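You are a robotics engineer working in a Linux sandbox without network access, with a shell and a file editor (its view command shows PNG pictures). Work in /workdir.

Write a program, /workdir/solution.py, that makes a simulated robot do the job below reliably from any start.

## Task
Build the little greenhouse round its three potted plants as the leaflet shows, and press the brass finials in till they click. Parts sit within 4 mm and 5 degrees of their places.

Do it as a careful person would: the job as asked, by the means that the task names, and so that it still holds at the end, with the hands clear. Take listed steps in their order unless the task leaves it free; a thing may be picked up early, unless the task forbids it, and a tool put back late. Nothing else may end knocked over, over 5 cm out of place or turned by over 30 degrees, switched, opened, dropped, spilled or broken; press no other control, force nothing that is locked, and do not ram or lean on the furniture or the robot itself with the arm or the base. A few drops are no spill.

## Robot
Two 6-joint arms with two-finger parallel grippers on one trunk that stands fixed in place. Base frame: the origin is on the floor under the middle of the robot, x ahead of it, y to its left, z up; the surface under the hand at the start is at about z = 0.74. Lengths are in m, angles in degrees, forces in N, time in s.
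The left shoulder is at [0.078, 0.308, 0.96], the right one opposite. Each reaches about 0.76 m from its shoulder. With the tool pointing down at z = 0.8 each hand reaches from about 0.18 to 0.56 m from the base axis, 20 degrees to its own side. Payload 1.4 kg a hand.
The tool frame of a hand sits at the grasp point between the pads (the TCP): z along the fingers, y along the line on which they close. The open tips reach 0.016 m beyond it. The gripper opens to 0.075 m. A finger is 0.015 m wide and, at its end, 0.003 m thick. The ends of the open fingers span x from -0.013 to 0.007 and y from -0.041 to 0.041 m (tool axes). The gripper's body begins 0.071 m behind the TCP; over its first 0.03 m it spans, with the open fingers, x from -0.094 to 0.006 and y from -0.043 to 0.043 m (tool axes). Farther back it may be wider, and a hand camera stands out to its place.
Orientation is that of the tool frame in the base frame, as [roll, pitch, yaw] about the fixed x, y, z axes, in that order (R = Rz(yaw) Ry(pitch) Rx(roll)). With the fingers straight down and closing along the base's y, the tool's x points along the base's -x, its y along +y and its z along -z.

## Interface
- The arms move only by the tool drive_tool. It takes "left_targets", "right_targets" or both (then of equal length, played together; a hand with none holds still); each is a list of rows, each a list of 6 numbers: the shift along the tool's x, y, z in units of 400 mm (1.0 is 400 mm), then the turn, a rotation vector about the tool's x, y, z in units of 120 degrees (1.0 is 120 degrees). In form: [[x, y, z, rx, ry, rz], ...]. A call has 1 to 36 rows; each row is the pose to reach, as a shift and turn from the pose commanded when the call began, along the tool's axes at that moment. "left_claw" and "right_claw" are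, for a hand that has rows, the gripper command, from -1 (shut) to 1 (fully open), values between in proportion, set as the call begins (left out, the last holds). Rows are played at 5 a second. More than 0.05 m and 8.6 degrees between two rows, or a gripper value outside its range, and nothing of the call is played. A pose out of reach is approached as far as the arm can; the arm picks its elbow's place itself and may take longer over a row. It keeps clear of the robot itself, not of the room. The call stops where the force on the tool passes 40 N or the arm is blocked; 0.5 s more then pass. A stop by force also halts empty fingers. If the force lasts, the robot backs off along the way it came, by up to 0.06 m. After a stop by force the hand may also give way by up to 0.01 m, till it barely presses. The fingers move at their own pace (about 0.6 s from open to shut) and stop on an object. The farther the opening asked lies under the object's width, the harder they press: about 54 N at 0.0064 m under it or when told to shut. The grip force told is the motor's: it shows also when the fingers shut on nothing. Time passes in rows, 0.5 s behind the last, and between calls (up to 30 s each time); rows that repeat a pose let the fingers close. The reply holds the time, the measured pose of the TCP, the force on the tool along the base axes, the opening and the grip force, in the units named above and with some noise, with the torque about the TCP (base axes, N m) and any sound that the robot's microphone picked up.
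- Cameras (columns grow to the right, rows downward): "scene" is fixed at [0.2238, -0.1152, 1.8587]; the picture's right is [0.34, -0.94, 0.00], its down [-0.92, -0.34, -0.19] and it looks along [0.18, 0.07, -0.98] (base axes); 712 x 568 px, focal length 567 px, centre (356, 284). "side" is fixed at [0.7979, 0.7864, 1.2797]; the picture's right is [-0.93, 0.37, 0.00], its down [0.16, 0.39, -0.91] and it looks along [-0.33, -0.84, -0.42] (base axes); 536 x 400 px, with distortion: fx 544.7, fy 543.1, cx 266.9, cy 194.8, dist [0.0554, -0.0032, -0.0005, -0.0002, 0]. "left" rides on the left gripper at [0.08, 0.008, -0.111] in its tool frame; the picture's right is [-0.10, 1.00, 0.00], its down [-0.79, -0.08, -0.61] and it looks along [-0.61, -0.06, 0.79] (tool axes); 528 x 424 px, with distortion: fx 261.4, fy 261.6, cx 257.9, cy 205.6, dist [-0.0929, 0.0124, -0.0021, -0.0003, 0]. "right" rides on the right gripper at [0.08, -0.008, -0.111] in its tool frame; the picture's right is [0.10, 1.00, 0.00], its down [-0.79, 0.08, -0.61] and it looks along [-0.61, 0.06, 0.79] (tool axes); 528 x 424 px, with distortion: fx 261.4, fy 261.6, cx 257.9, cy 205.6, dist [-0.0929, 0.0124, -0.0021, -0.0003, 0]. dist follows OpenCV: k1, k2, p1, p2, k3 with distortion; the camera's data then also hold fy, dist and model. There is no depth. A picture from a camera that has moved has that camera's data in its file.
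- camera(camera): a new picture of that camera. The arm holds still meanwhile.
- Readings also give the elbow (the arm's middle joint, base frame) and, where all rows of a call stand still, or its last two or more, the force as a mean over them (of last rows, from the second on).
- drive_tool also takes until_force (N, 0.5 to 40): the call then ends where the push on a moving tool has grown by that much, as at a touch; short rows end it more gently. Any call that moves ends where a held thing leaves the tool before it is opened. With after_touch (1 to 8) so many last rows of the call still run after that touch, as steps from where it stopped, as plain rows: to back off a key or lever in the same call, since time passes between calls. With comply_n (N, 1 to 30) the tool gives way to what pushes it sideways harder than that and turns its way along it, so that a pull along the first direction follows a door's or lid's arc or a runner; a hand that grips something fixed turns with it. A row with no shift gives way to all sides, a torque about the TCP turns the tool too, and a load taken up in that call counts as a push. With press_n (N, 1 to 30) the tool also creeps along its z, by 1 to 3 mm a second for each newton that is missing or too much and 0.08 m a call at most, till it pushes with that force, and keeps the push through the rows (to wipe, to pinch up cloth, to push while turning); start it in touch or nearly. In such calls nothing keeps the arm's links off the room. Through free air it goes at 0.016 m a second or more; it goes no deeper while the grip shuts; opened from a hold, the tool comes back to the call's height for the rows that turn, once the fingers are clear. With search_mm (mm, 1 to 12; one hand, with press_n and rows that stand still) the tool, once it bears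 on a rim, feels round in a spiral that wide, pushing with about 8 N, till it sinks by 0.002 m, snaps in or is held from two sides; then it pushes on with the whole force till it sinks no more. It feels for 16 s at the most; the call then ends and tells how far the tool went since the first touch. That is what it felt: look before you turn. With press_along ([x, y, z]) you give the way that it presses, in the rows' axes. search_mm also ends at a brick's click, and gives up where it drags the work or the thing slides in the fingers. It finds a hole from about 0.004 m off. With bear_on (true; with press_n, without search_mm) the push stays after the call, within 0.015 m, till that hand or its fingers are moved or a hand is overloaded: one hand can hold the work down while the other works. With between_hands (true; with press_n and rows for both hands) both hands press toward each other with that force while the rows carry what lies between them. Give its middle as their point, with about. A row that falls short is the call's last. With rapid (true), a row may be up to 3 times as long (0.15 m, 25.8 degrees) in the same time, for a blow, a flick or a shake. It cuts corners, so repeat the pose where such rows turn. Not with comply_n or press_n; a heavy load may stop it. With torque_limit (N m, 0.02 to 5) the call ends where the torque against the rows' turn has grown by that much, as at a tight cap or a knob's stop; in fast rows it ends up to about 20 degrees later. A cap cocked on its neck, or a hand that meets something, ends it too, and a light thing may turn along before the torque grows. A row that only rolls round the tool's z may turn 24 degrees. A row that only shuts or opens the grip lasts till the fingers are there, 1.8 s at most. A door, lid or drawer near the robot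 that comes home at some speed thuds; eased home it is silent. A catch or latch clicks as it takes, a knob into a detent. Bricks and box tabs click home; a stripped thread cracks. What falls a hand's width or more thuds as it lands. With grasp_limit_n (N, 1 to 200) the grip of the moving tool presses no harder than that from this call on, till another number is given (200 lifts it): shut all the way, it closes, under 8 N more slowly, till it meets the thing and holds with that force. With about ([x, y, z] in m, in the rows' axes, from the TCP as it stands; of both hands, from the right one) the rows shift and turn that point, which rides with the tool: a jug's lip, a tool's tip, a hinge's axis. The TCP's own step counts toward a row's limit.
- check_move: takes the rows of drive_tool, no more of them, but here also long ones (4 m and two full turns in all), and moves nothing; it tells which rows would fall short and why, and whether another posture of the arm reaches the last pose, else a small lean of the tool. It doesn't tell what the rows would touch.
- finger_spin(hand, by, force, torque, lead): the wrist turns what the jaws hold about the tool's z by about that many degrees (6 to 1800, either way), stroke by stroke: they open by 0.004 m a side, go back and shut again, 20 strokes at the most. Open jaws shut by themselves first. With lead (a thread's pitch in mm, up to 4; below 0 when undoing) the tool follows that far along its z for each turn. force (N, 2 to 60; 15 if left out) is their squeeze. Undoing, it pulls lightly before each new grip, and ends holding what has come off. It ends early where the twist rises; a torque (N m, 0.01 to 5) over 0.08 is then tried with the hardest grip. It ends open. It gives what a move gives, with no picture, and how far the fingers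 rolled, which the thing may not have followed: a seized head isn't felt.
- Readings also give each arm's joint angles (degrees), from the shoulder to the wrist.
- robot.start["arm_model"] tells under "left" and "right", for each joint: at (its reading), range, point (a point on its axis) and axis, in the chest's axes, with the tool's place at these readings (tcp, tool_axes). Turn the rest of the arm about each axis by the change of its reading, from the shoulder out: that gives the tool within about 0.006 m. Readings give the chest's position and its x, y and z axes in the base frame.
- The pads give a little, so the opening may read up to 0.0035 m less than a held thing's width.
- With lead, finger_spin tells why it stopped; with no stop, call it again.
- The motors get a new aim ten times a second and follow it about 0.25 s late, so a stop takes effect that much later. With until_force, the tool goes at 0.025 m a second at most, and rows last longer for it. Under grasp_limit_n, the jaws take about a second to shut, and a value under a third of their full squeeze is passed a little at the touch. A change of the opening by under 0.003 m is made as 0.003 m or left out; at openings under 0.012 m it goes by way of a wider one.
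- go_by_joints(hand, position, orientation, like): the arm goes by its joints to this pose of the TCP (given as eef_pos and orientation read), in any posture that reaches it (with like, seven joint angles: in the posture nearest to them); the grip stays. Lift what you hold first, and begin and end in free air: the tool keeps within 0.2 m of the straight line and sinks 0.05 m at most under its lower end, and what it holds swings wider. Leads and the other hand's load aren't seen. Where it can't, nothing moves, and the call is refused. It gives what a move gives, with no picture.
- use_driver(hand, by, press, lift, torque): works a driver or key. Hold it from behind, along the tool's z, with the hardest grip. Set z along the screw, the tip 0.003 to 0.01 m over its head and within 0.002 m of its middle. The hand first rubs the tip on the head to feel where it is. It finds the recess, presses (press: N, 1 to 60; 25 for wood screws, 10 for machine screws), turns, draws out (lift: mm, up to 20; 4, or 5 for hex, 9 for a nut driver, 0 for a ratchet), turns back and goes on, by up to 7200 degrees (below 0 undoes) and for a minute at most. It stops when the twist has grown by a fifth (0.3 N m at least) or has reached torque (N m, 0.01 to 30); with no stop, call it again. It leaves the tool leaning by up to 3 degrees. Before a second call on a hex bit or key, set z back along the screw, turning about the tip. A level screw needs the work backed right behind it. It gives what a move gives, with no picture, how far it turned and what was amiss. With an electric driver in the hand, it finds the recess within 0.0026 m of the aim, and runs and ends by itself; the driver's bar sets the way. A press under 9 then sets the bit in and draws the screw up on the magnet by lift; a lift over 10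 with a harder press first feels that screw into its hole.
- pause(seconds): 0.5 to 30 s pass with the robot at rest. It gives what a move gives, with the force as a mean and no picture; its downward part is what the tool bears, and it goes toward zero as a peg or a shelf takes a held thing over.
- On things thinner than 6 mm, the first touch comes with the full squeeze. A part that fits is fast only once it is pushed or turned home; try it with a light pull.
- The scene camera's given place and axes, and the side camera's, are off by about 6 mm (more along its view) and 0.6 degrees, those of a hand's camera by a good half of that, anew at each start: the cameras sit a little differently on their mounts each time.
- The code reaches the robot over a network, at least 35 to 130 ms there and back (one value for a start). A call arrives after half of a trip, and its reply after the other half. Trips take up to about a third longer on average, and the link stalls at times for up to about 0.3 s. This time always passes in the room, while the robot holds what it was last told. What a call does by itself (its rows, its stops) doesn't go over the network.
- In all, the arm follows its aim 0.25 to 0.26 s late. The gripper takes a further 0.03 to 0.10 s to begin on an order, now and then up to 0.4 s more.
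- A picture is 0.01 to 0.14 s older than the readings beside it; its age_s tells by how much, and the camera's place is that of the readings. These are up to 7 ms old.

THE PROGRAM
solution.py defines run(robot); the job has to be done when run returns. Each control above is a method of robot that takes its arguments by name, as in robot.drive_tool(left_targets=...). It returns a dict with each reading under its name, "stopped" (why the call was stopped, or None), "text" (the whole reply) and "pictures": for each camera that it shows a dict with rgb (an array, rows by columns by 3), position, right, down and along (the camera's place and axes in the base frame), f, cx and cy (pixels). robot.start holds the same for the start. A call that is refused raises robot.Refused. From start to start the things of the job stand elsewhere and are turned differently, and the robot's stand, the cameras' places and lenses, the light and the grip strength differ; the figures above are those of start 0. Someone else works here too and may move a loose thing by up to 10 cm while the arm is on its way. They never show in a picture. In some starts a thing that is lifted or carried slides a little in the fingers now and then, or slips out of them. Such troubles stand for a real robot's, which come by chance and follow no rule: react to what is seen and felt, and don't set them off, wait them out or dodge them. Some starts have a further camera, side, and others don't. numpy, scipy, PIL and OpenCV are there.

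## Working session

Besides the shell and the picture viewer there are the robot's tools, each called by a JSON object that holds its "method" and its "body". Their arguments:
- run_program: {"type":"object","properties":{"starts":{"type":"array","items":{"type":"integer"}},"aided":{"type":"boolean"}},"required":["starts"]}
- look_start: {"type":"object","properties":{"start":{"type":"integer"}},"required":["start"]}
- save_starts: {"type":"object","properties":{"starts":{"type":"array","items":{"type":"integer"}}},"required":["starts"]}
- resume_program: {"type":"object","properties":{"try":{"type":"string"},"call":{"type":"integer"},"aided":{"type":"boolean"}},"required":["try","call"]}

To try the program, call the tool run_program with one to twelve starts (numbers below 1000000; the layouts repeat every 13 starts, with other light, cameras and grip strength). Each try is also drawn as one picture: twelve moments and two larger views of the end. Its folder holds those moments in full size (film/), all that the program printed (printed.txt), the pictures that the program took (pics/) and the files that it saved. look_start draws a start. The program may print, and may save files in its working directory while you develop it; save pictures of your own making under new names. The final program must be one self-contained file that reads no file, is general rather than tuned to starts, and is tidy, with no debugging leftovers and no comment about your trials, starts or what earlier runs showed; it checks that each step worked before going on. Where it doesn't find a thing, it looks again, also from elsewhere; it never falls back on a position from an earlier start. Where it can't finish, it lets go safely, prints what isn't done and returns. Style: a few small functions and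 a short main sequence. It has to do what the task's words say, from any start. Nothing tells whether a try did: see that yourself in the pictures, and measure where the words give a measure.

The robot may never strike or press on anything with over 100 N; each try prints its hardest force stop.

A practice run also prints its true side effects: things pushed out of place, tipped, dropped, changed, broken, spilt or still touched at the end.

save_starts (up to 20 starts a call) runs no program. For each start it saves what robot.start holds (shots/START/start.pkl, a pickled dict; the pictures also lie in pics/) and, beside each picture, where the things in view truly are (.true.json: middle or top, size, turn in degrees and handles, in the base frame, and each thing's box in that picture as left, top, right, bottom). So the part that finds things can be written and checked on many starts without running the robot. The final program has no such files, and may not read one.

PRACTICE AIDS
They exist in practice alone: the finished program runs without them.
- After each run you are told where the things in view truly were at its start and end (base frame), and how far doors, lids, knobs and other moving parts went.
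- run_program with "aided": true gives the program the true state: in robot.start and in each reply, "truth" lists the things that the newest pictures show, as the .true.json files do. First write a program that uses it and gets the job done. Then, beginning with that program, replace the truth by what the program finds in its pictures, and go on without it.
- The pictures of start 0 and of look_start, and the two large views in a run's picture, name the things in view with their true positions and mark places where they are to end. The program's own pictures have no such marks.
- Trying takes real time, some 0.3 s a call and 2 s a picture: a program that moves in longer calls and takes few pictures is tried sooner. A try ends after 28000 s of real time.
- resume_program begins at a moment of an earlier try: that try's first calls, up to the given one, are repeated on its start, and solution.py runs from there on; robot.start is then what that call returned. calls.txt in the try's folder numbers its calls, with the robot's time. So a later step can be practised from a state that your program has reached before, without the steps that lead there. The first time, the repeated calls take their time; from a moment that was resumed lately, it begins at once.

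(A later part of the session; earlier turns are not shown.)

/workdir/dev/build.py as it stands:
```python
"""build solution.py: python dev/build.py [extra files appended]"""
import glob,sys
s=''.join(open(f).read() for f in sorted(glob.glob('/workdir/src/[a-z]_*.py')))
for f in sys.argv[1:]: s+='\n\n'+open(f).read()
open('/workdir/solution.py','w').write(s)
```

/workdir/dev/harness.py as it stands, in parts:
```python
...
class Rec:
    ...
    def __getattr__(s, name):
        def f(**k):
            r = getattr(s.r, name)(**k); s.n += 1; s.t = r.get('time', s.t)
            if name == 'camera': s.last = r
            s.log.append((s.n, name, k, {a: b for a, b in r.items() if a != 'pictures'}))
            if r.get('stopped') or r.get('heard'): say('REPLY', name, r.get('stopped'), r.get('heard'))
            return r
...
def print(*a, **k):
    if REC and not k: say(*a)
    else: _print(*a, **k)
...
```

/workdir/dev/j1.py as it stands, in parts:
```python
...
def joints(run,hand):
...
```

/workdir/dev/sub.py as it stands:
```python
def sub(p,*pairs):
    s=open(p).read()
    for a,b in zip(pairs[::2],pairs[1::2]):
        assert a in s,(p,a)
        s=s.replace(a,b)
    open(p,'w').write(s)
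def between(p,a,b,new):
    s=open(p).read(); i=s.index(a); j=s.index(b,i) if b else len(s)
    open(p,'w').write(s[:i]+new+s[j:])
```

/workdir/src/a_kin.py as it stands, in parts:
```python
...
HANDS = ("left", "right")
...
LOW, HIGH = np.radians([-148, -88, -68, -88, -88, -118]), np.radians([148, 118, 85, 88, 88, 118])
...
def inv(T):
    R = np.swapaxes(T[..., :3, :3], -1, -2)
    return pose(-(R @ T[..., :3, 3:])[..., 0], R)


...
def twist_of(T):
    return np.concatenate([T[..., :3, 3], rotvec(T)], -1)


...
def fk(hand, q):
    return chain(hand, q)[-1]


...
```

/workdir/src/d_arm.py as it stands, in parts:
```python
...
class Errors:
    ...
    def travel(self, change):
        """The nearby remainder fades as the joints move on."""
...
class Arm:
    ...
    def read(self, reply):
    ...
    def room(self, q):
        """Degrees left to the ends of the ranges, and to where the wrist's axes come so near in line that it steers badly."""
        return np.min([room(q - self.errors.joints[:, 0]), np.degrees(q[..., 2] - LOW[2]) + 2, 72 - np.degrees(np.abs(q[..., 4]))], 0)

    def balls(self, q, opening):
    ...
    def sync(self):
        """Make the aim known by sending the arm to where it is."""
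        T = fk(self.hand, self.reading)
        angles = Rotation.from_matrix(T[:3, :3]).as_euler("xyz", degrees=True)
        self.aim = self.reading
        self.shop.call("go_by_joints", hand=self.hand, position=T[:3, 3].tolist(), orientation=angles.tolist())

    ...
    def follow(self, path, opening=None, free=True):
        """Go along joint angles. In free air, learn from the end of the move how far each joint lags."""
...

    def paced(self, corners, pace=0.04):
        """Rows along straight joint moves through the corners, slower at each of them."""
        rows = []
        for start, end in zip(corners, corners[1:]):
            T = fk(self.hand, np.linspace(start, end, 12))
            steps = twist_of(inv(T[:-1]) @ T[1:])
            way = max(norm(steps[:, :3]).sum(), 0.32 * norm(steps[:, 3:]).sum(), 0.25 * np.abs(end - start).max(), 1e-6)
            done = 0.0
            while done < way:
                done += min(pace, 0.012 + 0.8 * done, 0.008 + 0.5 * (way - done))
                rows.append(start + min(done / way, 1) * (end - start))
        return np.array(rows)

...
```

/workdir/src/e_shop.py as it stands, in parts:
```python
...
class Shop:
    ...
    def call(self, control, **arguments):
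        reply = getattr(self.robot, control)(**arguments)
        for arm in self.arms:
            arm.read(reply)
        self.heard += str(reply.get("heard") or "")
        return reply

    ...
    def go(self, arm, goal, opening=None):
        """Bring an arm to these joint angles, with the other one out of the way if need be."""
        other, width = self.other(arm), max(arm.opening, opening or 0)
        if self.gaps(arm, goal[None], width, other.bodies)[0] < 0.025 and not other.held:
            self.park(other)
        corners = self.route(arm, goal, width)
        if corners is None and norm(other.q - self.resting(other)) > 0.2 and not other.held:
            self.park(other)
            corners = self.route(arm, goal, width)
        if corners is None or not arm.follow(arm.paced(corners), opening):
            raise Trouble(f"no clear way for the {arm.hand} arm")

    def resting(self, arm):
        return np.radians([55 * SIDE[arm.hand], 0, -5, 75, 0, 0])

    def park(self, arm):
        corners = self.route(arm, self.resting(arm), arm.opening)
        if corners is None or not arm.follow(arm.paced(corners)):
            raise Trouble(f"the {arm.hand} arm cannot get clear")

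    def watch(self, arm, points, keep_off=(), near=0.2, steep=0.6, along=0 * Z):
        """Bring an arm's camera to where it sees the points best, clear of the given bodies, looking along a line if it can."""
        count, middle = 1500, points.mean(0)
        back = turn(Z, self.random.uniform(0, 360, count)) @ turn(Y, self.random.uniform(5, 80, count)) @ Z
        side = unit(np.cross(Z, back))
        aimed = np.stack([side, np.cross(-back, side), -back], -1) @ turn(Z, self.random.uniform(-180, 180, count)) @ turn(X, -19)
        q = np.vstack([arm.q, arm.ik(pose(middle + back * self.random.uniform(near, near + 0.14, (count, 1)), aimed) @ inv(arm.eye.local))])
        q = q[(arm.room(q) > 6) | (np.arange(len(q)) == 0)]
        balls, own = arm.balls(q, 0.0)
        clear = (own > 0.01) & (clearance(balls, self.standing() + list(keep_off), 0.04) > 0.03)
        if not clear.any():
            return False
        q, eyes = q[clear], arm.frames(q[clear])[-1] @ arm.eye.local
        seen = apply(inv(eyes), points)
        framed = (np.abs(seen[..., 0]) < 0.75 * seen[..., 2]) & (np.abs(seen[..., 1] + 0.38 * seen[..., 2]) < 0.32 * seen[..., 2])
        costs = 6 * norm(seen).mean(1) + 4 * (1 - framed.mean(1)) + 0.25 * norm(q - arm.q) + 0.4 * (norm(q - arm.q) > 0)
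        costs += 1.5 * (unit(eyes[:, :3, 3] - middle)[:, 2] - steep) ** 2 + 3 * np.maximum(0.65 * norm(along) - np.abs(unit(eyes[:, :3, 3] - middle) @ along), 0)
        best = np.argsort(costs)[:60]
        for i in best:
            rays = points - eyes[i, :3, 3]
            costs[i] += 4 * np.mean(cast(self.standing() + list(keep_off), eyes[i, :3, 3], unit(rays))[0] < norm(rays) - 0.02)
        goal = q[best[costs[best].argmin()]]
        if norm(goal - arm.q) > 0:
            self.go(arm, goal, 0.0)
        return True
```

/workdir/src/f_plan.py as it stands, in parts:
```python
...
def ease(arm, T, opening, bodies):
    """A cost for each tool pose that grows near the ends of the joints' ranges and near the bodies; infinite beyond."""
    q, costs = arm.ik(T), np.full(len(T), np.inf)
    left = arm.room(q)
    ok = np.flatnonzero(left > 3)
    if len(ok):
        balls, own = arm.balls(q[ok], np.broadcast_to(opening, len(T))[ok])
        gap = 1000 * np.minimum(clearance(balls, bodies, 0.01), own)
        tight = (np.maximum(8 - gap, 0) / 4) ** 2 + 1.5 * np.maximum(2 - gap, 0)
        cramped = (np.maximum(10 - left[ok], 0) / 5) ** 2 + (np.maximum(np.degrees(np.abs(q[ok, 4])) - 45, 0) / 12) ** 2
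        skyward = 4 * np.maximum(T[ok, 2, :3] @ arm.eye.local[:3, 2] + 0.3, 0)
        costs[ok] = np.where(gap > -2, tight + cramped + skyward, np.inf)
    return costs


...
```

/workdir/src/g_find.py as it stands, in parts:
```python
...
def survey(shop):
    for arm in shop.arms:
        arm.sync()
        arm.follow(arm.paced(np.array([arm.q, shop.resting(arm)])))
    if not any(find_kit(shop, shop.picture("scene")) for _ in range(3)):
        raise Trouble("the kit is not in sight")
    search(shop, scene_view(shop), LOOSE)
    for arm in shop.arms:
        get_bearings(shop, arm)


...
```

```bash
cd /workdir && cat dev/j1.py; python dev/j1.py runs/020_start1 right 763 782 | cut -c1-170; python dev/j1.py runs/020_start1 right 826 860 | cut -c1-170
```

```text
exec(open('/workdir/dev/off.py').read())
def joints(run,hand):
    L=pickle.load(open(f'runs/{run}/log.pkl','rb'));T=None;out=[]
    import glob
    st=sorted(glob.glob(f'runs/{run}/step*.pkl'))
    if st and L[0][0]>5: T=fk(hand,pickle.load(open(st[0],'rb'))['arms'][HANDS.index(hand)][5])
    for n,name,k,r in L:
        q=np.radians(np.delete(r[hand+'_joint angles'],2)-JOINT_ZERO)*JOINT_SIGNS[hand]
        J=jacobian(hand,q)[:3];q=q+J.T@np.linalg.solve(J@J.T+.012*np.eye(3),r[hand+'_eef_pos']-fk(hand,q)[:3,3])
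        rows=None
        if name=='go_by_joints' and k['hand']==hand: T=pose(k['position'],Rotation.from_euler('xyz',k['orientation'],degrees=True).as_matrix())
        if hand+'_targets' in k:
            TT=T@nudge(np.array(k[hand+'_targets'])*np.repeat([.4,np.radians(120)],3));T=TT[-1];rows=np.degrees(ik(hand,TT))
        if T is not None: out.append((n,rows,np.degrees(ik(hand,T)),np.degrees(q),r))
    return out
if __name__=='__main__' and len(sys.argv)>3:
    O=joints(sys.argv[1],sys.argv[2])
    for a,b in zip(O,O[1:]):
        if int(sys.argv[3])<=b[0]<=int(sys.argv[4]): print(b[0],0 if b[1] is None else len(b[1]),'daim',b[2]-a[2],'dq',b[3]-a[3],'slack',b[2]-b[3])Traceback (most recent call last):
  File "/workdir/dev/j1.py", line 17, in <module>
    O=joints(sys.argv[1],sys.argv[2])
  File "/workdir/dev/j1.py", line 3, in joints
    L=pickle.load(open(f'runs/{run}/log.pkl','rb'));T=None;out=[]
                  ~~~~^^^^^^^^^^^^^^^^^^^^^^^^^^^^
FileNotFoundError: [Errno 2] No such file or directory: 'runs/runs/020_start1/log.pkl'
Traceback (most recent call last):
  File "/workdir/dev/j1.py", line 17, in <module>
    O=joints(sys.argv[1],sys.argv[2])
  File "/workdir/dev/j1.py", line 3, in joints
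    L=pickle.load(open(f'runs/{run}/log.pkl','rb'));T=None;out=[]
                  ~~~~^^^^^^^^^^^^^^^^^^^^^^^^^^^^
FileNotFoundError: [Errno 2] No such file or directory: 'runs/runs/020_start1/log.pkl'
```

```bash
cd /workdir && python - <<'E'
import sys; sys.argv=['x']
exec(open('dev/j1.py').read().split("if __name__")[0])
np.set_printoptions(precision=1)
O=joints('020_start1','right')
for n,rows,aim,q,r in O:
    if n in (764,765,768,769,770,771,772,775,781,797,813,829,832,833,837,840,841,842,847,857,858):
        print(n,'aim',aim,'slack',aim-q,'cart',twist_of(inv(fk('right',np.radians(q)))@fk('right',np.radians(aim)))*[1e3,1e3,1e3,57,57,57],'t %.1f'%r['time'], [l for l in r['text'].split('\n') if 'short' in l or 'reach' in l][:1])
E
```

```text
764 aim [ 60.6  38.6  10.1 -48.4 -75.    3.6] slack [-0.2 -1.  -1.9 11.1 -1.1  9.1] cart [4.  1.7 1.3 1.2 2.2 1.2] t 1180.7 []
765 aim [ 60.6  38.6  10.1 -48.4 -75.    3.6] slack [-0.3 -1.  -2.  11.2 -1.   9. ] cart [3.7 1.8 1.6 1.2 2.2 1.1] t 1185.5 []
768 aim [ 59.8  42.1  10.8 -58.4 -75.1  -0.1] slack [-0.7 -1.1 -1.6  9.8 -1.1  7.1] cart [ 2.3 -0.7  5.6  1.7  1.9  0.4] t 1188.4 []
769 aim [ 59.7  40.9   9.  -61.9 -76.   -3.4] slack [-0.8 -2.3 -3.   8.9 -1.6  6.4] cart [-16.5   3.5   8.7   2.2   1.    2.8] t 1189.4 []
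770 aim [ 59.5  42.2   8.9 -62.8 -76.3  -4. ] slack [-0.8 -1.1 -2.6 10.7 -1.5  7.6] cart [0.2 2.1 7.9 2.  1.8 0.7] t 1190.4 []
771 aim [ 59.4  42.2  10.2 -62.2 -76.9  -3.9] slack [-0.8 -1.4 -1.3 11.9 -1.5  8.6] cart [ 5.5 -1.7  6.1  2.   2.3 -0.3] t 1191.3 []
772 aim [ 59.6  42.6  10.2 -63.2 -74.7  -4.3] slack [-0.7 -1.2 -1.2 11.2  0.3  8.2] cart [ 6.4  3.6  5.3  0.   2.1 -0.4] t 1192.4 []
775 aim [ 60.   41.4  10.2 -63.1 -77.   -3.9] slack [-0.5 -2.8 -1.3 12.6 -1.6  9.3] cart [-4.9  0.7  4.6  1.8  2.2  1. ] t 1195.4 []
781 aim [ 59.9  39.9   8.8 -61.4 -75.2  -2.3] slack [-0.6 -4.2 -2.7 11.9  0.5  8.3] cart [-25.8  11.2   7.3  -0.1   1.1   3.4] t 1201.3 []
797 aim [ 59.4  39.9  10.6 -64.1 -76.2  -3.9] slack [-0.9 -4.  -1.4 10.4 -1.3  7.1] cart [-19.7   0.4   8.4   2.    1.3   2.2] t 1217.0 []
813 aim [ 59.9  39.7  10.1 -61.8 -76.7  -2.4] slack [-0.6 -3.8 -1.5 11.6 -1.4  8.1] cart [-16.7   1.4   5.9   1.8   1.6   2. ] t 1232.8 []
829 aim [ 59.8  39.4  10.3 -61.1 -74.4  -1.7] slack [-0.5 -3.8 -1.5 11.5  0.1  7.8] cart [-16.9   5.8   5.2   0.3   1.6   1.9] t 1248.4 []
832 aim [ 59.8  46.3  10.3 -70.8 -73.9  -7.8] slack [-0.5 -0.8 -1.5  9.9 -0.2  6.6] cart [ 6.2  4.8  4.2  0.3  2.  -0.7] t 1252.5 []
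833 aim [ 59.8  48.6  10.3 -78.9 -73.1 -12.7] slack [-0.4 -0.4 -1.5  8.8 -0.8  5.5] cart [ 8.6  4.   3.7  0.6  2.1 -1.1] t 1254.0 []
837 aim [ 60.1  40.3  11.4 -51.9 -76.    4. ] slack [ 0.1  1.7 -0.8  1.5 -0.7  1.5] cart [13.2  0.3 -0.1  0.6  0.6 -0.9] t 1267.6 []
840 aim [ 60.1  40.8  10.7 -54.8 -71.    4.2] slack [ 0.1  1.5 -1.7  1.2  0.8  2.2] cart [ 6.4  8.5  0.8 -0.8  0.4  1.3] t 1270.3 []
841 aim [ 60.2  41.3  10.8 -54.2 -75.4   3.7] slack [ 0.1  1.7 -1.5  1.7 -0.9  1.8] cart [10.3  2.3  0.3  0.8  0.5 -0.1] t 1271.3 []
842 aim [ 59.6  41.3  10.8 -50.9 -71.2   6.5] slack [-0.3  1.5 -1.5  3.8  0.7  3.2] cart [13.4  3.9  3.  -0.3  1.2 -0.4] t 1272.4 []
847 aim [ 59.6  39.6   9.6 -49.6 -75.7   6.1] slack [-0.3 -0.9 -1.3  1.9 -0.8  2.1] cart [-11.    1.2   3.4   1.1  -0.2   2.3] t 1277.3 []
857 aim [ 59.6  39.2   9.5 -45.4 -74.6   8.5] slack [-0.3 -0.6 -1.2  3.7  0.4  2.6] cart [-4.   2.9  2.4 -0.   0.5  0.7] t 1287.1 []
858 aim [ 59.6  43.    9.5 -47.5 -74.5   7.6] slack [-0.3  1.8 -1.4  1.4  0.3  1.5] cart [11.   3.3  3.  -0.   0.5 -0.3] t 1288.9 []
```

```bash
cd /workdir && python - <<'E'
import sys; sys.argv=['x']
exec(open('dev/j1.py').read().split("if __name__")[0])
np.set_printoptions(precision=1)
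O=joints('020_start1','right')
for n,rows,aim,q,r in O:
    if rows is not None and (n in range(745,766) or n in range(833,838)):
        print(n,len(rows),'aim',aim,'slack',aim-q,'t %.1f'%r['time'], repr(r['text'].split('time')[0][:200]), 'range',rows.min(0),rows.max(0))
print([r for n,rows,aim,q,r in O if n==764][0]['text'])
E
```

```text
751 35 aim [ 60.6  32.8   9.7  47.1   1.3 -61.1] slack [-0.   0.9 -1.5  1.4  1.4 -0.3] t 1162.0 '' range [ -6.6  24.3 -11.2  47.1   1.3 -61.1] [60.6 46.2  9.7 80.3 71.2 44.3]
753 3 aim [ 60.8  35.2  12.2  41.5   3.5 -61.5] slack [ 0.2  0.5 -1.7  1.5  2.7 -0.1] t 1164.0 '' range [ 60.7  34.3  11.8  41.5   2.4 -61.5] [ 60.8  35.2  12.2  43.3   3.5 -61.4]
755 3 aim [ 60.4  32.3  10.4  43.2   3.9 -59.2] slack [-0.2 -2.2 -3.4  3.1  2.7  1.1] t 1165.7 '' range [ 60.4  32.3  10.4  42.2   3.1 -59.6] [ 60.4  32.7  11.3  43.2   3.9 -59.2]
757 3 aim [ 60.4  37.5  11.6  37.6   4.3 -61. ] slack [-0.2  0.5 -2.4  2.2  2.7 -0.2] t 1167.5 '' range [ 60.4  36.5  11.6  37.6   3.7 -61. ] [ 60.4  37.5  11.7  38.7   4.3 -60.9]
759 2 aim [ 60.1  34.6  11.4  39.2   4.7 -59.3] slack [-0.3 -2.2 -2.5  3.2  2.7  1.3] t 1168.8 '' range [ 60.1  34.6  11.4  39.2   4.7 -59.3] [ 60.1  34.6  11.4  39.2   4.7 -59.3]
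761 2 aim [ 60.1  38.8  14.2  35.4   5.1 -59.2] slack [-0.3  1.  -1.   1.   2.9  1.3] t 1170.1 '' range [ 60.1  38.8  14.2  35.4   5.1 -59.2] [ 60.1  38.8  14.2  35.4   5.1 -59.2]
762 2 aim [ 60.1  38.8  14.2  35.4   5.1 -59.2] slack [-0.4  1.  -1.   0.5  2.7  1. ] t 1171.3 '' range [ 60.1  38.8  14.2  35.4   5.1 -59.2] [ 60.1  38.8  14.2  35.4   5.1 -59.2]
763 8 aim [ 60.1  29.5   9.6  46.    3.5 -60.6] slack [-0.4 -1.9 -3.8  3.7  1.5 -0.2] t 1173.5 '' range [ 60.1  29.5   9.6  38.    3.5 -60.6] [ 60.4  34.7  12.5  46.    3.5 -59.9]
764 32 aim [ 60.6  38.6  10.1 -48.4 -75.    3.6] slack [-0.2 -1.  -1.9 11.1 -1.1  9.1] t 1180.7 '' range [ 55.    9.7   5.1 -48.4 -75.  -58.2] [60.6 38.6 11.1 49.   0.6  3.6]
833 5 aim [ 59.8  48.6  10.3 -78.9 -73.1 -12.7] slack [-0.4 -0.4 -1.5  8.8 -0.8  5.5] t 1254.0 '' range [ 59.8  47.7  10.3 -78.9 -73.1 -12.7] [ 59.8  48.6  10.3 -78.9 -73.1 -12.7]
834 6 aim [ 59.8  50.7  10.3 -85.9 -71.7 -16.5] slack [-0.4  1.6 -1.5  1.9  0.5  1.8] t 1254.8 '' range [ 59.8  49.5  10.3 -85.9 -71.7 -16.5] [ 59.8  50.7  10.3 -85.9 -71.7 -16.5]
835 29 aim [ 59.3  40.4   8.3 -48.7 -76.    7.7] slack [-0.5  0.4 -2.2  4.2 -0.5  3.7] t 1261.2 '' range [ 58.9  37.7   8.1 -81.8 -76.  -13.2] [ 60.1  44.8  12.6 -48.7 -74.    7.7]
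836 21 aim [ 59.2  40.4   8.  -47.  -71.7   7.7] slack [-0.5  1.7 -2.6  3.4  0.3  2.6] t 1266.0 '' range [ 58.8  36.4   7.6 -48.9 -72.4   7.5] [ 60.2  40.6  11.4 -47.  -71.7   7.7]
837 5 aim [ 60.1  40.3  11.4 -51.9 -76.    4. ] slack [ 0.1  1.7 -0.8  1.5 -0.7  1.5] t 1267.6 '' range [ 60.   39.4  10.9 -51.9 -76.    4. ] [ 60.1  40.3  11.4 -50.9 -74.2   4.6]
time: 1180.7
left_eef_pos: [0.2323, 0.5453, 1.0574]
left_orientation: [-179.6, 18.2, -122.8]
left_force: [0.0, -0.6, -0.1]
left_torque: [-0.07, -0.01, 0.01]
left_opening: 0.0234
left_grasp_force: 0.1
left_joint angles: [-55.1, 1.2, 0.0, 85.1, 75.4, 90.3, 2.0]
left_elbow: [0.0749, 0.3209, 1.2241]
right_eef_pos: [0.4483, 0.0652, 0.9807]
right_orientation: [42.5, 87.1, 29.3]
right_force: [-0.5, 0.2, 0.2]
right_torque: [-0.09, 0.01, 0.02]
right_opening: 0.0115
right_grasp_force: 56.2
right_joint angles: [60.8, 39.6, 0.0, 102.0, -59.5, 163.9, -5.5]
right_elbow: [0.152, -0.136, 1.1629]
right joints allow a turn about the tool's z of: [120.0, -110.0]
chest position: [0.0001, -0.0001, 0.9599]
chest axes: [[1.0, 0.0, 0.0], [0.0, 1.0, 0.0], [0.0, 0.0, 1.0]]
stops so far: 1
```

```bash
cd /workdir && python - <<'E'
import sys; sys.argv=['x']
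exec(open('dev/j1.py').read().split("if __name__")[0])
np.set_printoptions(precision=1)
for h in HANDS:
  O=joints('020_start1',h)
  print(h)
  for n,rows,aim,q,r in O:
    if rows is not None and len(rows)>14 and not 835<n<952 and n>520:
        lo,hi=rows.min(0),rows.max(0)
        print(n,len(rows),'slack',aim-q,'J3min %.0f J4 %.0f..%.0f J5 %.0f..%.0f J6 %.0f..%.0f'%(lo[2],lo[3],hi[3],lo[4],hi[4],lo[5],hi[5]))
E
```

```text
left
543 24 slack [0.4 0.6 0.7 0.6 0.7 0.9] J3min -15 J4 50..76 J5 -2..10 J6 -30..-1
545 25 slack [-0.7 -0.9  0.9 -0.7  1.2 -1.3] J3min -3 J4 -4..74 J5 2..38 J6 -78..-5
568 24 slack [ 0.5  0.8 -1.5  1.  -0.9  0.8] J3min -6 J4 -2..76 J5 -1..35 J6 -74..-2
585 25 slack [-0.6  0.9  1.1 -0.8 -0.8 -1.2] J3min -4 J4 10..73 J5 -33..-2 J6 -32..-4
617 22 slack [ 0.5  0.5 -1.1  0.8  0.7  1. ] J3min 17 J4 14..46 J5 -31..-14 J6 -29..73
627 21 slack [-0.2  0.9 -0.3  0.5  0.9 -1. ] J3min -47 J4 43..77 J5 -13..8 J6 -34..67
658 24 slack [ 0.3 -1.1  1.1  0.7 -0.6  1. ] J3min -43 J4 75..76 J5 -1..6 J6 -31..-1
660 22 slack [-0.5 -1.2  0.9 -0.7 -1.1 -1. ] J3min -4 J4 -6..73 J5 -29..-2 J6 -78..-5
692 29 slack [ 0.4  0.7 -0.8  0.7  0.8  1.3] J3min 6 J4 -4..51 J5 -27..1 J6 -73..79
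702 35 slack [-0.4  1.2 -0.7 -2.2  0.6 -0.3] J3min 0 J4 -45..58 J5 2..77 J6 -3..76
734 27 slack [ 0.5  0.8  0.8  0.7 -0.7 -0.7] J3min 2 J4 -34..49 J5 -2..71 J6 -11..-3
743 19 slack [-0.4  1.1 -0.9 -0.8 -0.9  1. ] J3min -10 J4 46..68 J5 -0..4 J6 -7..2
750 27 slack [ 0.3  0.6  0.8 -0.9  0.7  0.7] J3min -9 J4 62..83 J5 -4..1 J6 -4..-0
765 21 slack [-0.1  1.2 -0.9  0.4 -1.5 -1.2] J3min -31 J4 77..81 J5 -64..-2 J6 -38..-4
980 16 slack [-0.3  2.  -2.7 -0.2  0.7 -1.2] J3min -35 J4 61..82 J5 -61..-29 J6 -43..-36
1011 24 slack [ 0.4 -1.1  0.8  1.   0.9  0.7] J3min -31 J4 62..76 J5 -29..1 J6 -41..-2
1013 24 slack [-0.5  0.5  0.7 -1.3 -0.8 -1.7] J3min -3 J4 -42..73 J5 -56..-3 J6 -91..-5
right
534 29 slack [ 0.3  1.5 -1.5  1.  -0.5 -0.8] J3min -3 J4 -10..53 J5 9..67 J6 -84..63
544 18 slack [ 0.1  1.1 -1.5 -0.8  0.3  0.9] J3min -40 J4 53..80 J5 5..9 J6 -81..-47
569 15 slack [-0.1  1.3 -0.7 -1.3  0.8  0.5] J3min -46 J4 52..73 J5 8..12 J6 -47..-22
584 23 slack [-0.2  1.7  0.5 -0.8 -0.8  0.8] J3min -49 J4 55..61 J5 -10..10 J6 -22..30
626 22 slack [-0.1 -0.9  0.6  1.   0.6 -0.6] J3min -14 J4 55..74 J5 -8..3 J6 -0..28
628 23 slack [ 0.2  1.4 -1.2 -1.2  1.2  1. ] J3min -17 J4 52..71 J5 4..46 J6 1..10
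648 19 slack [-0.2 -0.7  0.4 -0.9 -0.7 -0.2] J3min -14 J4 15..55 J5 6..43 J6 -15..8
659 22 slack [ 0.1  1.9 -2.   1.1  0.7 -0.5] J3min -55 J4 15..82 J5 8..22 J6 -54..-16
683 19 slack [-0.2  1.1 -1.3 -1.   0.8 -0.5] J3min -38 J4 66..67 J5 21..21 J6 -54..-54
701 28 slack [ 0.1 -1.4  1.1 -0.9 -0.8  1.3] J3min -49 J4 72..77 J5 1..19 J6 -52..2
703 22 slack [ 0.3  0.7 -0.   0.   1.5  1.4] J3min -12 J4 74..75 J5 4..74 J6 3..47
751 35 slack [-0.   0.9 -1.5  1.4  1.4 -0.3] J3min -11 J4 47..80 J5 1..71 J6 -61..44
764 32 slack [-0.2 -1.  -1.9 11.1 -1.1  9.1] J3min 5 J4 -48..49 J5 -75..1 J6 -58..4
835 29 slack [-0.5  0.4 -2.2  4.2 -0.5  3.7] J3min 8 J4 -82..-49 J5 -76..-74 J6 -13..8
964 23 slack [ 0.2  1.   0.4  0.5  1.2 -0.7] J3min 17 J4 -52..-11 J5 -67..44 J6 -40..-3
979 23 slack [ 0.2  1.2 -0.9 -0.9 -0.5 -0.8] J3min -42 J4 -10..66 J5 27..40 J6 -35..1
1001 18 slack [ 0.5  1.1  0.4 -0.7 -0.7 -0.7] J3min -40 J4 56..72 J5 4..30 J6 -3..13
1012 18 slack [ 0.2  0.9 -0.6 -0.9  0.3  0.5] J3min -37 J4 57..78 J5 -14..4 J6 13..41
1025 19 slack [-0.1 -0.2 -0.3 -1.  -0.6 -0.5] J3min -26 J4 62..64 J5 -9..-9 J6 39..39
```

```bash
cd /workdir && python - <<'E'
exec(open('/workdir/dev/sub.py').read())
sub('src/d_arm.py',
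"""        \"\"\"Degrees left to the ends of the ranges, and to where the wrist's axes come so near in line that it steers badly.\"\"\"
        return np.min([room(q - self.errors.joints[:, 0]), np.degrees(q[..., 2] - LOW[2]) + 2, 72 - np.degrees(np.abs(q[..., 4]))], 0)
""","""        return np.minimum(room(q - self.errors.joints[:, 0]), np.degrees(q[..., 2] - LOW[2]) + 2)
""",
"""    def paced(self, corners, pace=0.04):
""","""    def travel(self, corners, opening=None):
        \"\"\"Make a long move. The robot may fall a little short of its rows on the way, so the aim is made known anew.\"\"\"
        done = self.follow(self.paced(corners), opening)
        self.sync()
        return done

    def paced(self, corners, pace=0.04):
""")
sub('src/e_shop.py',"arm.follow(arm.paced(corners), opening)","arm.travel(corners, opening)","arm.follow(arm.paced(corners))","arm.travel(corners)",
"q = q[(arm.room(q) > 6) | (np.arange(len(q)) == 0)]","q = q[((arm.room(q) > 6) & (np.abs(q[:, 4]) < 1.1)) | (np.arange(len(q)) == 0)]")
sub('src/g_find.py',"arm.follow(arm.paced(np.array([arm.q, shop.resting(arm)])))","arm.travel(np.array([arm.q, shop.resting(arm)]))")
sub('src/f_plan.py',"(np.maximum(np.degrees(np.abs(q[ok, 4])) - 45, 0) / 12) ** 2","(np.maximum(np.degrees(np.abs(q[ok, 4])) - 45, 0) / 16) ** 2")
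E
echo '{}' > dev/cfg.json; python dev/build.py dev/harness.py; df -h /workdir | tail -1; du -sh runs
```

```text
/dev/vda        252G  2.4G   79G   3% /
842M	runs
```

{"method": "run_program", "body": {"starts": [0,2,3,4]}}

```text
start 0: the program ran to its end; ended at 10 s after 7 calls; force stops 0; side effects: none; picture: runs/022_start0/film.png
truly, at the start (base frame, m): small aloe pot middle [0.428, -0.05, 0.778], turned -70.0 degrees; small moss pot middle [0.546, 0.198, 0.778], turned 32.0 degrees; small houseleek pot middle [0.428, -0.193, 0.778], turned -149.0 degrees; corner post middle [0.66, 0.25, 0.816], turned -90.0 degrees; corner post middle [0.6, 0.25, 0.816], turned -90.0 degrees; corner post middle [0.54, 0.25, 0.816], turned -90.0 degrees; corner post middle [0.48, 0.25, 0.816], turned -90.0 degrees; wide pane middle [0.67, 0.11, 0.798], turned -90.0 degrees; narrow pane middle [0.566, 0.11, 0.798], turned -90.0 degrees; wide pane middle [0.618, 0.11, 0.798], turned -90.0 degrees; narrow pane middle [0.514, 0.11, 0.798], turned -90.0 degrees; eaves frame middle [0.625, -0.37, 0.755], turned -90.0 degrees; ridge bar middle [0.447, -0.475, 0.758], turned 0.0 degrees; gable middle [0.455, 0.11, 0.776], turned -90.0 degrees; roof pane middle [0.495, -0.34, 0.758], turned -90.0 degrees; gable middle [0.395, 0.11, 0.776], turned -90.0 degrees
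truly, at the end (base frame, m): small aloe pot middle [0.428, -0.05, 0.778], turned -70.0 degrees; small moss pot middle [0.546, 0.198, 0.778], turned 32.0 degrees; small houseleek pot middle [0.428, -0.193, 0.778], turned -149.0 degrees; corner post middle [0.66, 0.25, 0.816], turned -90.0 degrees; corner post middle [0.6, 0.25, 0.816], turned -90.0 degrees; corner post middle [0.54, 0.25, 0.816], turned -90.0 degrees; corner post middle [0.48, 0.25, 0.816], turned -90.0 degrees; wide pane middle [0.67, 0.11, 0.798], turned -90.0 degrees; narrow pane middle [0.566, 0.11, 0.798], turned -90.0 degrees; wide pane middle [0.618, 0.11, 0.798], turned -90.0 degrees; narrow pane middle [0.514, 0.11, 0.798], turned -90.0 degrees; eaves frame middle [0.625, -0.37, 0.755], turned -90.0 degrees; ridge bar middle [0.447, -0.475, 0.758], turned 0.0 degrees; gable middle [0.455, 0.11, 0.776], turned -90.0 degrees; roof pane middle [0.495, -0.34, 0.758], turned -90.0 degrees; gable middle [0.395, 0.11, 0.776], turned -90.0 degrees
Traceback (most recent call last):
  File "solution.py", line 1941, in run
    survey(shop)
    ~~~~~~^^^^^^
  File "solution.py", line 1498, in survey
    if not any(find_kit(shop, shop.picture("scene")) for _ in range(3)):
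           ~~~^^^^^^^^^^^^^^^^^^^^^^^^^^^^^^^^^^^^^^^^^^^^^^^^^^^^^^^^^
  File "solution.py", line 1498, in <genexpr>
    if not any(find_kit(shop, shop.picture("scene")) for _ in range(3)):
                              ~~~~~~~~~~~~^^^^^^^^^
  File "solution.py", line 972, in picture
    return self.call("camera", camera=camera)["pictures"][camera]
           ~~~~~~~~~^^^^^^^^^^^^^^^^^^^^^^^^^
  File "solution.py", line 949, in call
    arm.read(reply)
    ~~~~~~~~^^^^^^^
  File "solution.py", line 715, in read
    q = np.radians(np.delete(reply[self.hand + "_joint angles"], 2) - JOINT_ZERO) * JOINT_SIGNS[self.hand]
                             ~~~~~^^^^^^^^^^^^^^^^^^^^^^^^^^^^^
KeyError: 'left_joint angles'
[7] END 0 t=10 real=5

start 2: the program ran to its end; ended at 9 s after 7 calls; force stops 0; side effects: none; picture: runs/022_start2/film.png
truly, at the start (base frame, m): small aloe pot middle [0.392, -0.155, 0.778], turned -53.0 degrees; small moss pot middle [0.378, -0.072, 0.778], turned 31.0 degrees; small houseleek pot middle [0.297, -0.145, 0.778], turned -144.0 degrees; corner post middle [0.61, 0.25, 0.816], turned -90.0 degrees; corner post middle [0.55, 0.25, 0.816], turned -90.0 degrees; corner post middle [0.49, 0.25, 0.816], turned -90.0 degrees; corner post middle [0.43, 0.25, 0.816], turned -90.0 degrees; wide pane middle [0.62, 0.11, 0.798], turned -90.0 degrees; narrow pane middle [0.516, 0.11, 0.798], turned -90.0 degrees; wide pane middle [0.568, 0.11, 0.798], turned -90.0 degrees; narrow pane middle [0.464, 0.11, 0.798], turned -90.0 degrees; eaves frame middle [0.651, -0.421, 0.755], turned -10.0 degrees; ridge bar middle [0.276, -0.294, 0.749], turned 96.0 degrees; gable middle [0.405, 0.11, 0.776], turned -90.0 degrees;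 roof pane middle [0.492, -0.321, 0.758], turned 81.0 degrees; gable middle [0.345, 0.11, 0.776], turned -90.0 degrees
truly, at the end (base frame, m): small aloe pot middle [0.392, -0.155, 0.778], turned -53.0 degrees; small moss pot middle [0.378, -0.072, 0.778], turned 31.0 degrees; small houseleek pot middle [0.297, -0.145, 0.778], turned -144.0 degrees; corner post middle [0.61, 0.25, 0.816], turned -90.0 degrees; corner post middle [0.55, 0.25, 0.816], turned -90.0 degrees; corner post middle [0.49, 0.25, 0.816], turned -90.0 degrees; corner post middle [0.43, 0.25, 0.816], turned -90.0 degrees; wide pane middle [0.62, 0.11, 0.798], turned -90.0 degrees; narrow pane middle [0.516, 0.11, 0.798], turned -90.0 degrees; wide pane middle [0.568, 0.11, 0.798], turned -90.0 degrees; narrow pane middle [0.464, 0.11, 0.798], turned -90.0 degrees; eaves frame middle [0.651, -0.421, 0.755], turned -10.0 degrees; ridge bar middle [0.276, -0.294, 0.749], turned 96.0 degrees; gable middle [0.405, 0.11, 0.776], turned -90.0 degrees; roof pane middle [0.492, -0.321, 0.758], turned 81.0 degrees; gable middle [0.345, 0.11, 0.776], turned -90.0 degrees
Traceback (most recent call last):
  File "solution.py", line 1941, in run
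    survey(shop)
    ~~~~~~^^^^^^
  File "solution.py", line 1498, in survey
    if not any(find_kit(shop, shop.picture("scene")) for _ in range(3)):
           ~~~^^^^^^^^^^^^^^^^^^^^^^^^^^^^^^^^^^^^^^^^^^^^^^^^^^^^^^^^^
  File "solution.py", line 1498, in <genexpr>
    if not any(find_kit(shop, shop.picture("scene")) for _ in range(3)):
                              ~~~~~~~~~~~~^^^^^^^^^
  File "solution.py", line 972, in picture
    return self.call("camera", camera=camera)["pictures"][camera]
           ~~~~~~~~~^^^^^^^^^^^^^^^^^^^^^^^^^
  File "solution.py", line 949, in call
    arm.read(reply)
    ~~~~~~~~^^^^^^^
  File "solution.py", line 715, in read
    q = np.radians(np.delete(reply[self.hand + "_joint angles"], 2) - JOINT_ZERO) * JOINT_SIGNS[self.hand]
                             ~~~~~^^^^^^^^^^^^^^^^^^^^^^^^^^^^^
KeyError: 'left_joint angles'
[7] END 0 t=9 real=4

start 3: the program ran to its end; ended at 10 s after 7 calls; force stops 0; side effects: none; picture: runs/022_start3/film.png
truly, at the start (base frame, m): small aloe pot middle [0.325, -0.042, 0.769], turned 122.0 degrees; small moss pot middle [0.35, 0.262, 0.778], turned -89.0 degrees; small houseleek pot middle [0.405, -0.034, 0.778], turned 113.0 degrees; corner post middle [0.66, 0.4, 0.816], turned -90.0 degrees; corner post middle [0.6, 0.4, 0.816], turned -90.0 degrees; corner post middle [0.54, 0.4, 0.816], turned -90.0 degrees; corner post middle [0.48, 0.4, 0.816], turned -90.0 degrees; wide pane middle [0.67, 0.26, 0.798], turned -90.0 degrees; narrow pane middle [0.566, 0.26, 0.798], turned -90.0 degrees; wide pane middle [0.618, 0.26, 0.798], turned -90.0 degrees; narrow pane middle [0.514, 0.26, 0.798], turned -90.0 degrees; eaves frame middle [0.637, -0.274, 0.755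], turned 3.0 degrees; ridge bar middle [0.42, -0.321, 0.758], turned -3.0 degrees; gable middle [0.455, 0.26, 0.776], turned -90.0 degrees; roof pane middle [0.495, -0.19, 0.758], turned -90.0 degrees; gable middle [0.395, 0.26, 0.776], turned -90.0 degrees
truly, at the end (base frame, m): small aloe pot middle [0.325, -0.042, 0.769], turned 122.0 degrees; small moss pot middle [0.35, 0.262, 0.778], turned -89.0 degrees; small houseleek pot middle [0.405, -0.034, 0.778], turned 113.0 degrees; corner post middle [0.66, 0.4, 0.816], turned -90.0 degrees; corner post middle [0.6, 0.4, 0.816], turned -90.0 degrees; corner post middle [0.54, 0.4, 0.816], turned -90.0 degrees; corner post middle [0.48, 0.4, 0.816], turned -90.0 degrees; wide pane middle [0.67, 0.26, 0.798], turned -90.0 degrees; narrow pane middle [0.566, 0.26, 0.798], turned -90.0 degrees; wide pane middle [0.618, 0.26, 0.798], turned -90.0 degrees; narrow pane middle [0.514, 0.26, 0.798], turned -90.0 degrees; eaves frame middle [0.637, -0.274, 0.755], turned 3.0 degrees; ridge bar middle [0.42, -0.321, 0.758], turned -3.0 degrees; gable middle [0.455, 0.26, 0.776], turned -90.0 degrees; roof pane middle [0.495, -0.19, 0.758], turned -90.0 degrees; gable middle [0.395, 0.26, 0.776], turned -90.0 degrees
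Traceback (most recent call last):
  File "solution.py", line 1941, in run
    survey(shop)
    ~~~~~~^^^^^^
  File "solution.py", line 1498, in survey
    if not any(find_kit(shop, shop.picture("scene")) for _ in range(3)):
           ~~~^^^^^^^^^^^^^^^^^^^^^^^^^^^^^^^^^^^^^^^^^^^^^^^^^^^^^^^^^
  File "solution.py", line 1498, in <genexpr>
    if not any(find_kit(shop, shop.picture("scene")) for _ in range(3)):
                              ~~~~~~~~~~~~^^^^^^^^^
  File "solution.py", line 972, in picture
    return self.call("camera", camera=camera)["pictures"][camera]
           ~~~~~~~~~^^^^^^^^^^^^^^^^^^^^^^^^^
  File "solution.py", line 949, in call
    arm.read(reply)
    ~~~~~~~~^^^^^^^
  File "solution.py", line 715, in read
    q = np.radians(np.delete(reply[self.hand + "_joint angles"], 2) - JOINT_ZERO) * JOINT_SIGNS[self.hand]
                             ~~~~~^^^^^^^^^^^^^^^^^^^^^^^^^^^^^
KeyError: 'left_joint angles'
[7] END 0 t=10 real=5

start 4: the program ran to its end; ended at 10 s after 7 calls; force stops 0; side effects: none; picture: runs/022_start4/film.png
truly, at the start (base frame, m): small aloe pot middle [0.358, -0.1, 0.778], turned -91.0 degrees; small moss pot middle [0.226, -0.097, 0.769], turned -84.0 degrees; small houseleek pot middle [0.248, 0.111, 0.778], turned 76.0 degrees; corner post middle [0.56, 0.3, 0.816], turned -90.0 degrees; corner post middle [0.5, 0.3, 0.816], turned -90.0 degrees; corner post middle [0.44, 0.3, 0.816], turned -90.0 degrees; corner post middle [0.38, 0.3, 0.816], turned -90.0 degrees; wide pane middle [0.57, 0.16, 0.798], turned -90.0 degrees; narrow pane middle [0.466, 0.16, 0.798], turned -90.0 degrees; wide pane middle [0.518, 0.16, 0.798], turned -90.0 degrees; narrow pane middle [0.414, 0.16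, 0.798], turned -90.0 degrees; eaves frame middle [0.525, -0.32, 0.755], turned -90.0 degrees; ridge bar middle [0.347, -0.425, 0.758], turned 0.0 degrees; gable middle [0.355, 0.16, 0.776], turned -90.0 degrees; roof pane middle [0.42, -0.281, 0.758], turned 86.0 degrees; gable middle [0.295, 0.16, 0.776], turned -90.0 degrees
truly, at the end (base frame, m): small aloe pot middle [0.358, -0.1, 0.778], turned -91.0 degrees; small moss pot middle [0.226, -0.097, 0.769], turned -84.0 degrees; small houseleek pot middle [0.248, 0.111, 0.778], turned 76.0 degrees; corner post middle [0.56, 0.3, 0.816], turned -90.0 degrees; corner post middle [0.5, 0.3, 0.816], turned -90.0 degrees; corner post middle [0.44, 0.3, 0.816], turned -90.0 degrees; corner post middle [0.38, 0.3, 0.816], turned -90.0 degrees; wide pane middle [0.57, 0.16, 0.798], turned -90.0 degrees; narrow pane middle [0.466, 0.16, 0.798], turned -90.0 degrees; wide pane middle [0.518, 0.16, 0.798], turned -90.0 degrees; narrow pane middle [0.414, 0.16, 0.798], turned -90.0 degrees; eaves frame middle [0.525, -0.32, 0.755], turned -90.0 degrees; ridge bar middle [0.347, -0.425, 0.758], turned 0.0 degrees; gable middle [0.355, 0.16, 0.776], turned -90.0 degrees; roof pane middle [0.42, -0.281, 0.758], turned 86.0 degrees; gable middle [0.295, 0.16, 0.776], turned -90.0 degrees
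Traceback (most recent call last):
  File "solution.py", line 1941, in run
    survey(shop)
    ~~~~~~^^^^^^
  File "solution.py", line 1498, in survey
    if not any(find_kit(shop, shop.picture("scene")) for _ in range(3)):
           ~~~^^^^^^^^^^^^^^^^^^^^^^^^^^^^^^^^^^^^^^^^^^^^^^^^^^^^^^^^^
  File "solution.py", line 1498, in <genexpr>
    if not any(find_kit(shop, shop.picture("scene")) for _ in range(3)):
                              ~~~~~~~~~~~~^^^^^^^^^
  File "solution.py", line 972, in picture
    return self.call("camera", camera=camera)["pictures"][camera]
           ~~~~~~~~~^^^^^^^^^^^^^^^^^^^^^^^^^
  File "solution.py", line 949, in call
    arm.read(reply)
    ~~~~~~~~^^^^^^^
  File "solution.py", line 715, in read
    q = np.radians(np.delete(reply[self.hand + "_joint angles"], 2) - JOINT_ZERO) * JOINT_SIGNS[self.hand]
                             ~~~~~^^^^^^^^^^^^^^^^^^^^^^^^^^^^^
KeyError: 'left_joint angles'
[7] END 0 t=10 real=4
```

```bash
cd /workdir && python - <<'E'
exec(open('/workdir/dev/sub.py').read())
sub('src/e_shop.py','return self.call("camera", camera=camera)["pictures"][camera]','return self.robot.camera(camera=camera)["pictures"][camera]')
sub('dev/harness.py',"            s.log.append((s.n","            else: s.log.append((s.n")
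E
python dev/build.py dev/harness.py
```

```text
(no output)
```

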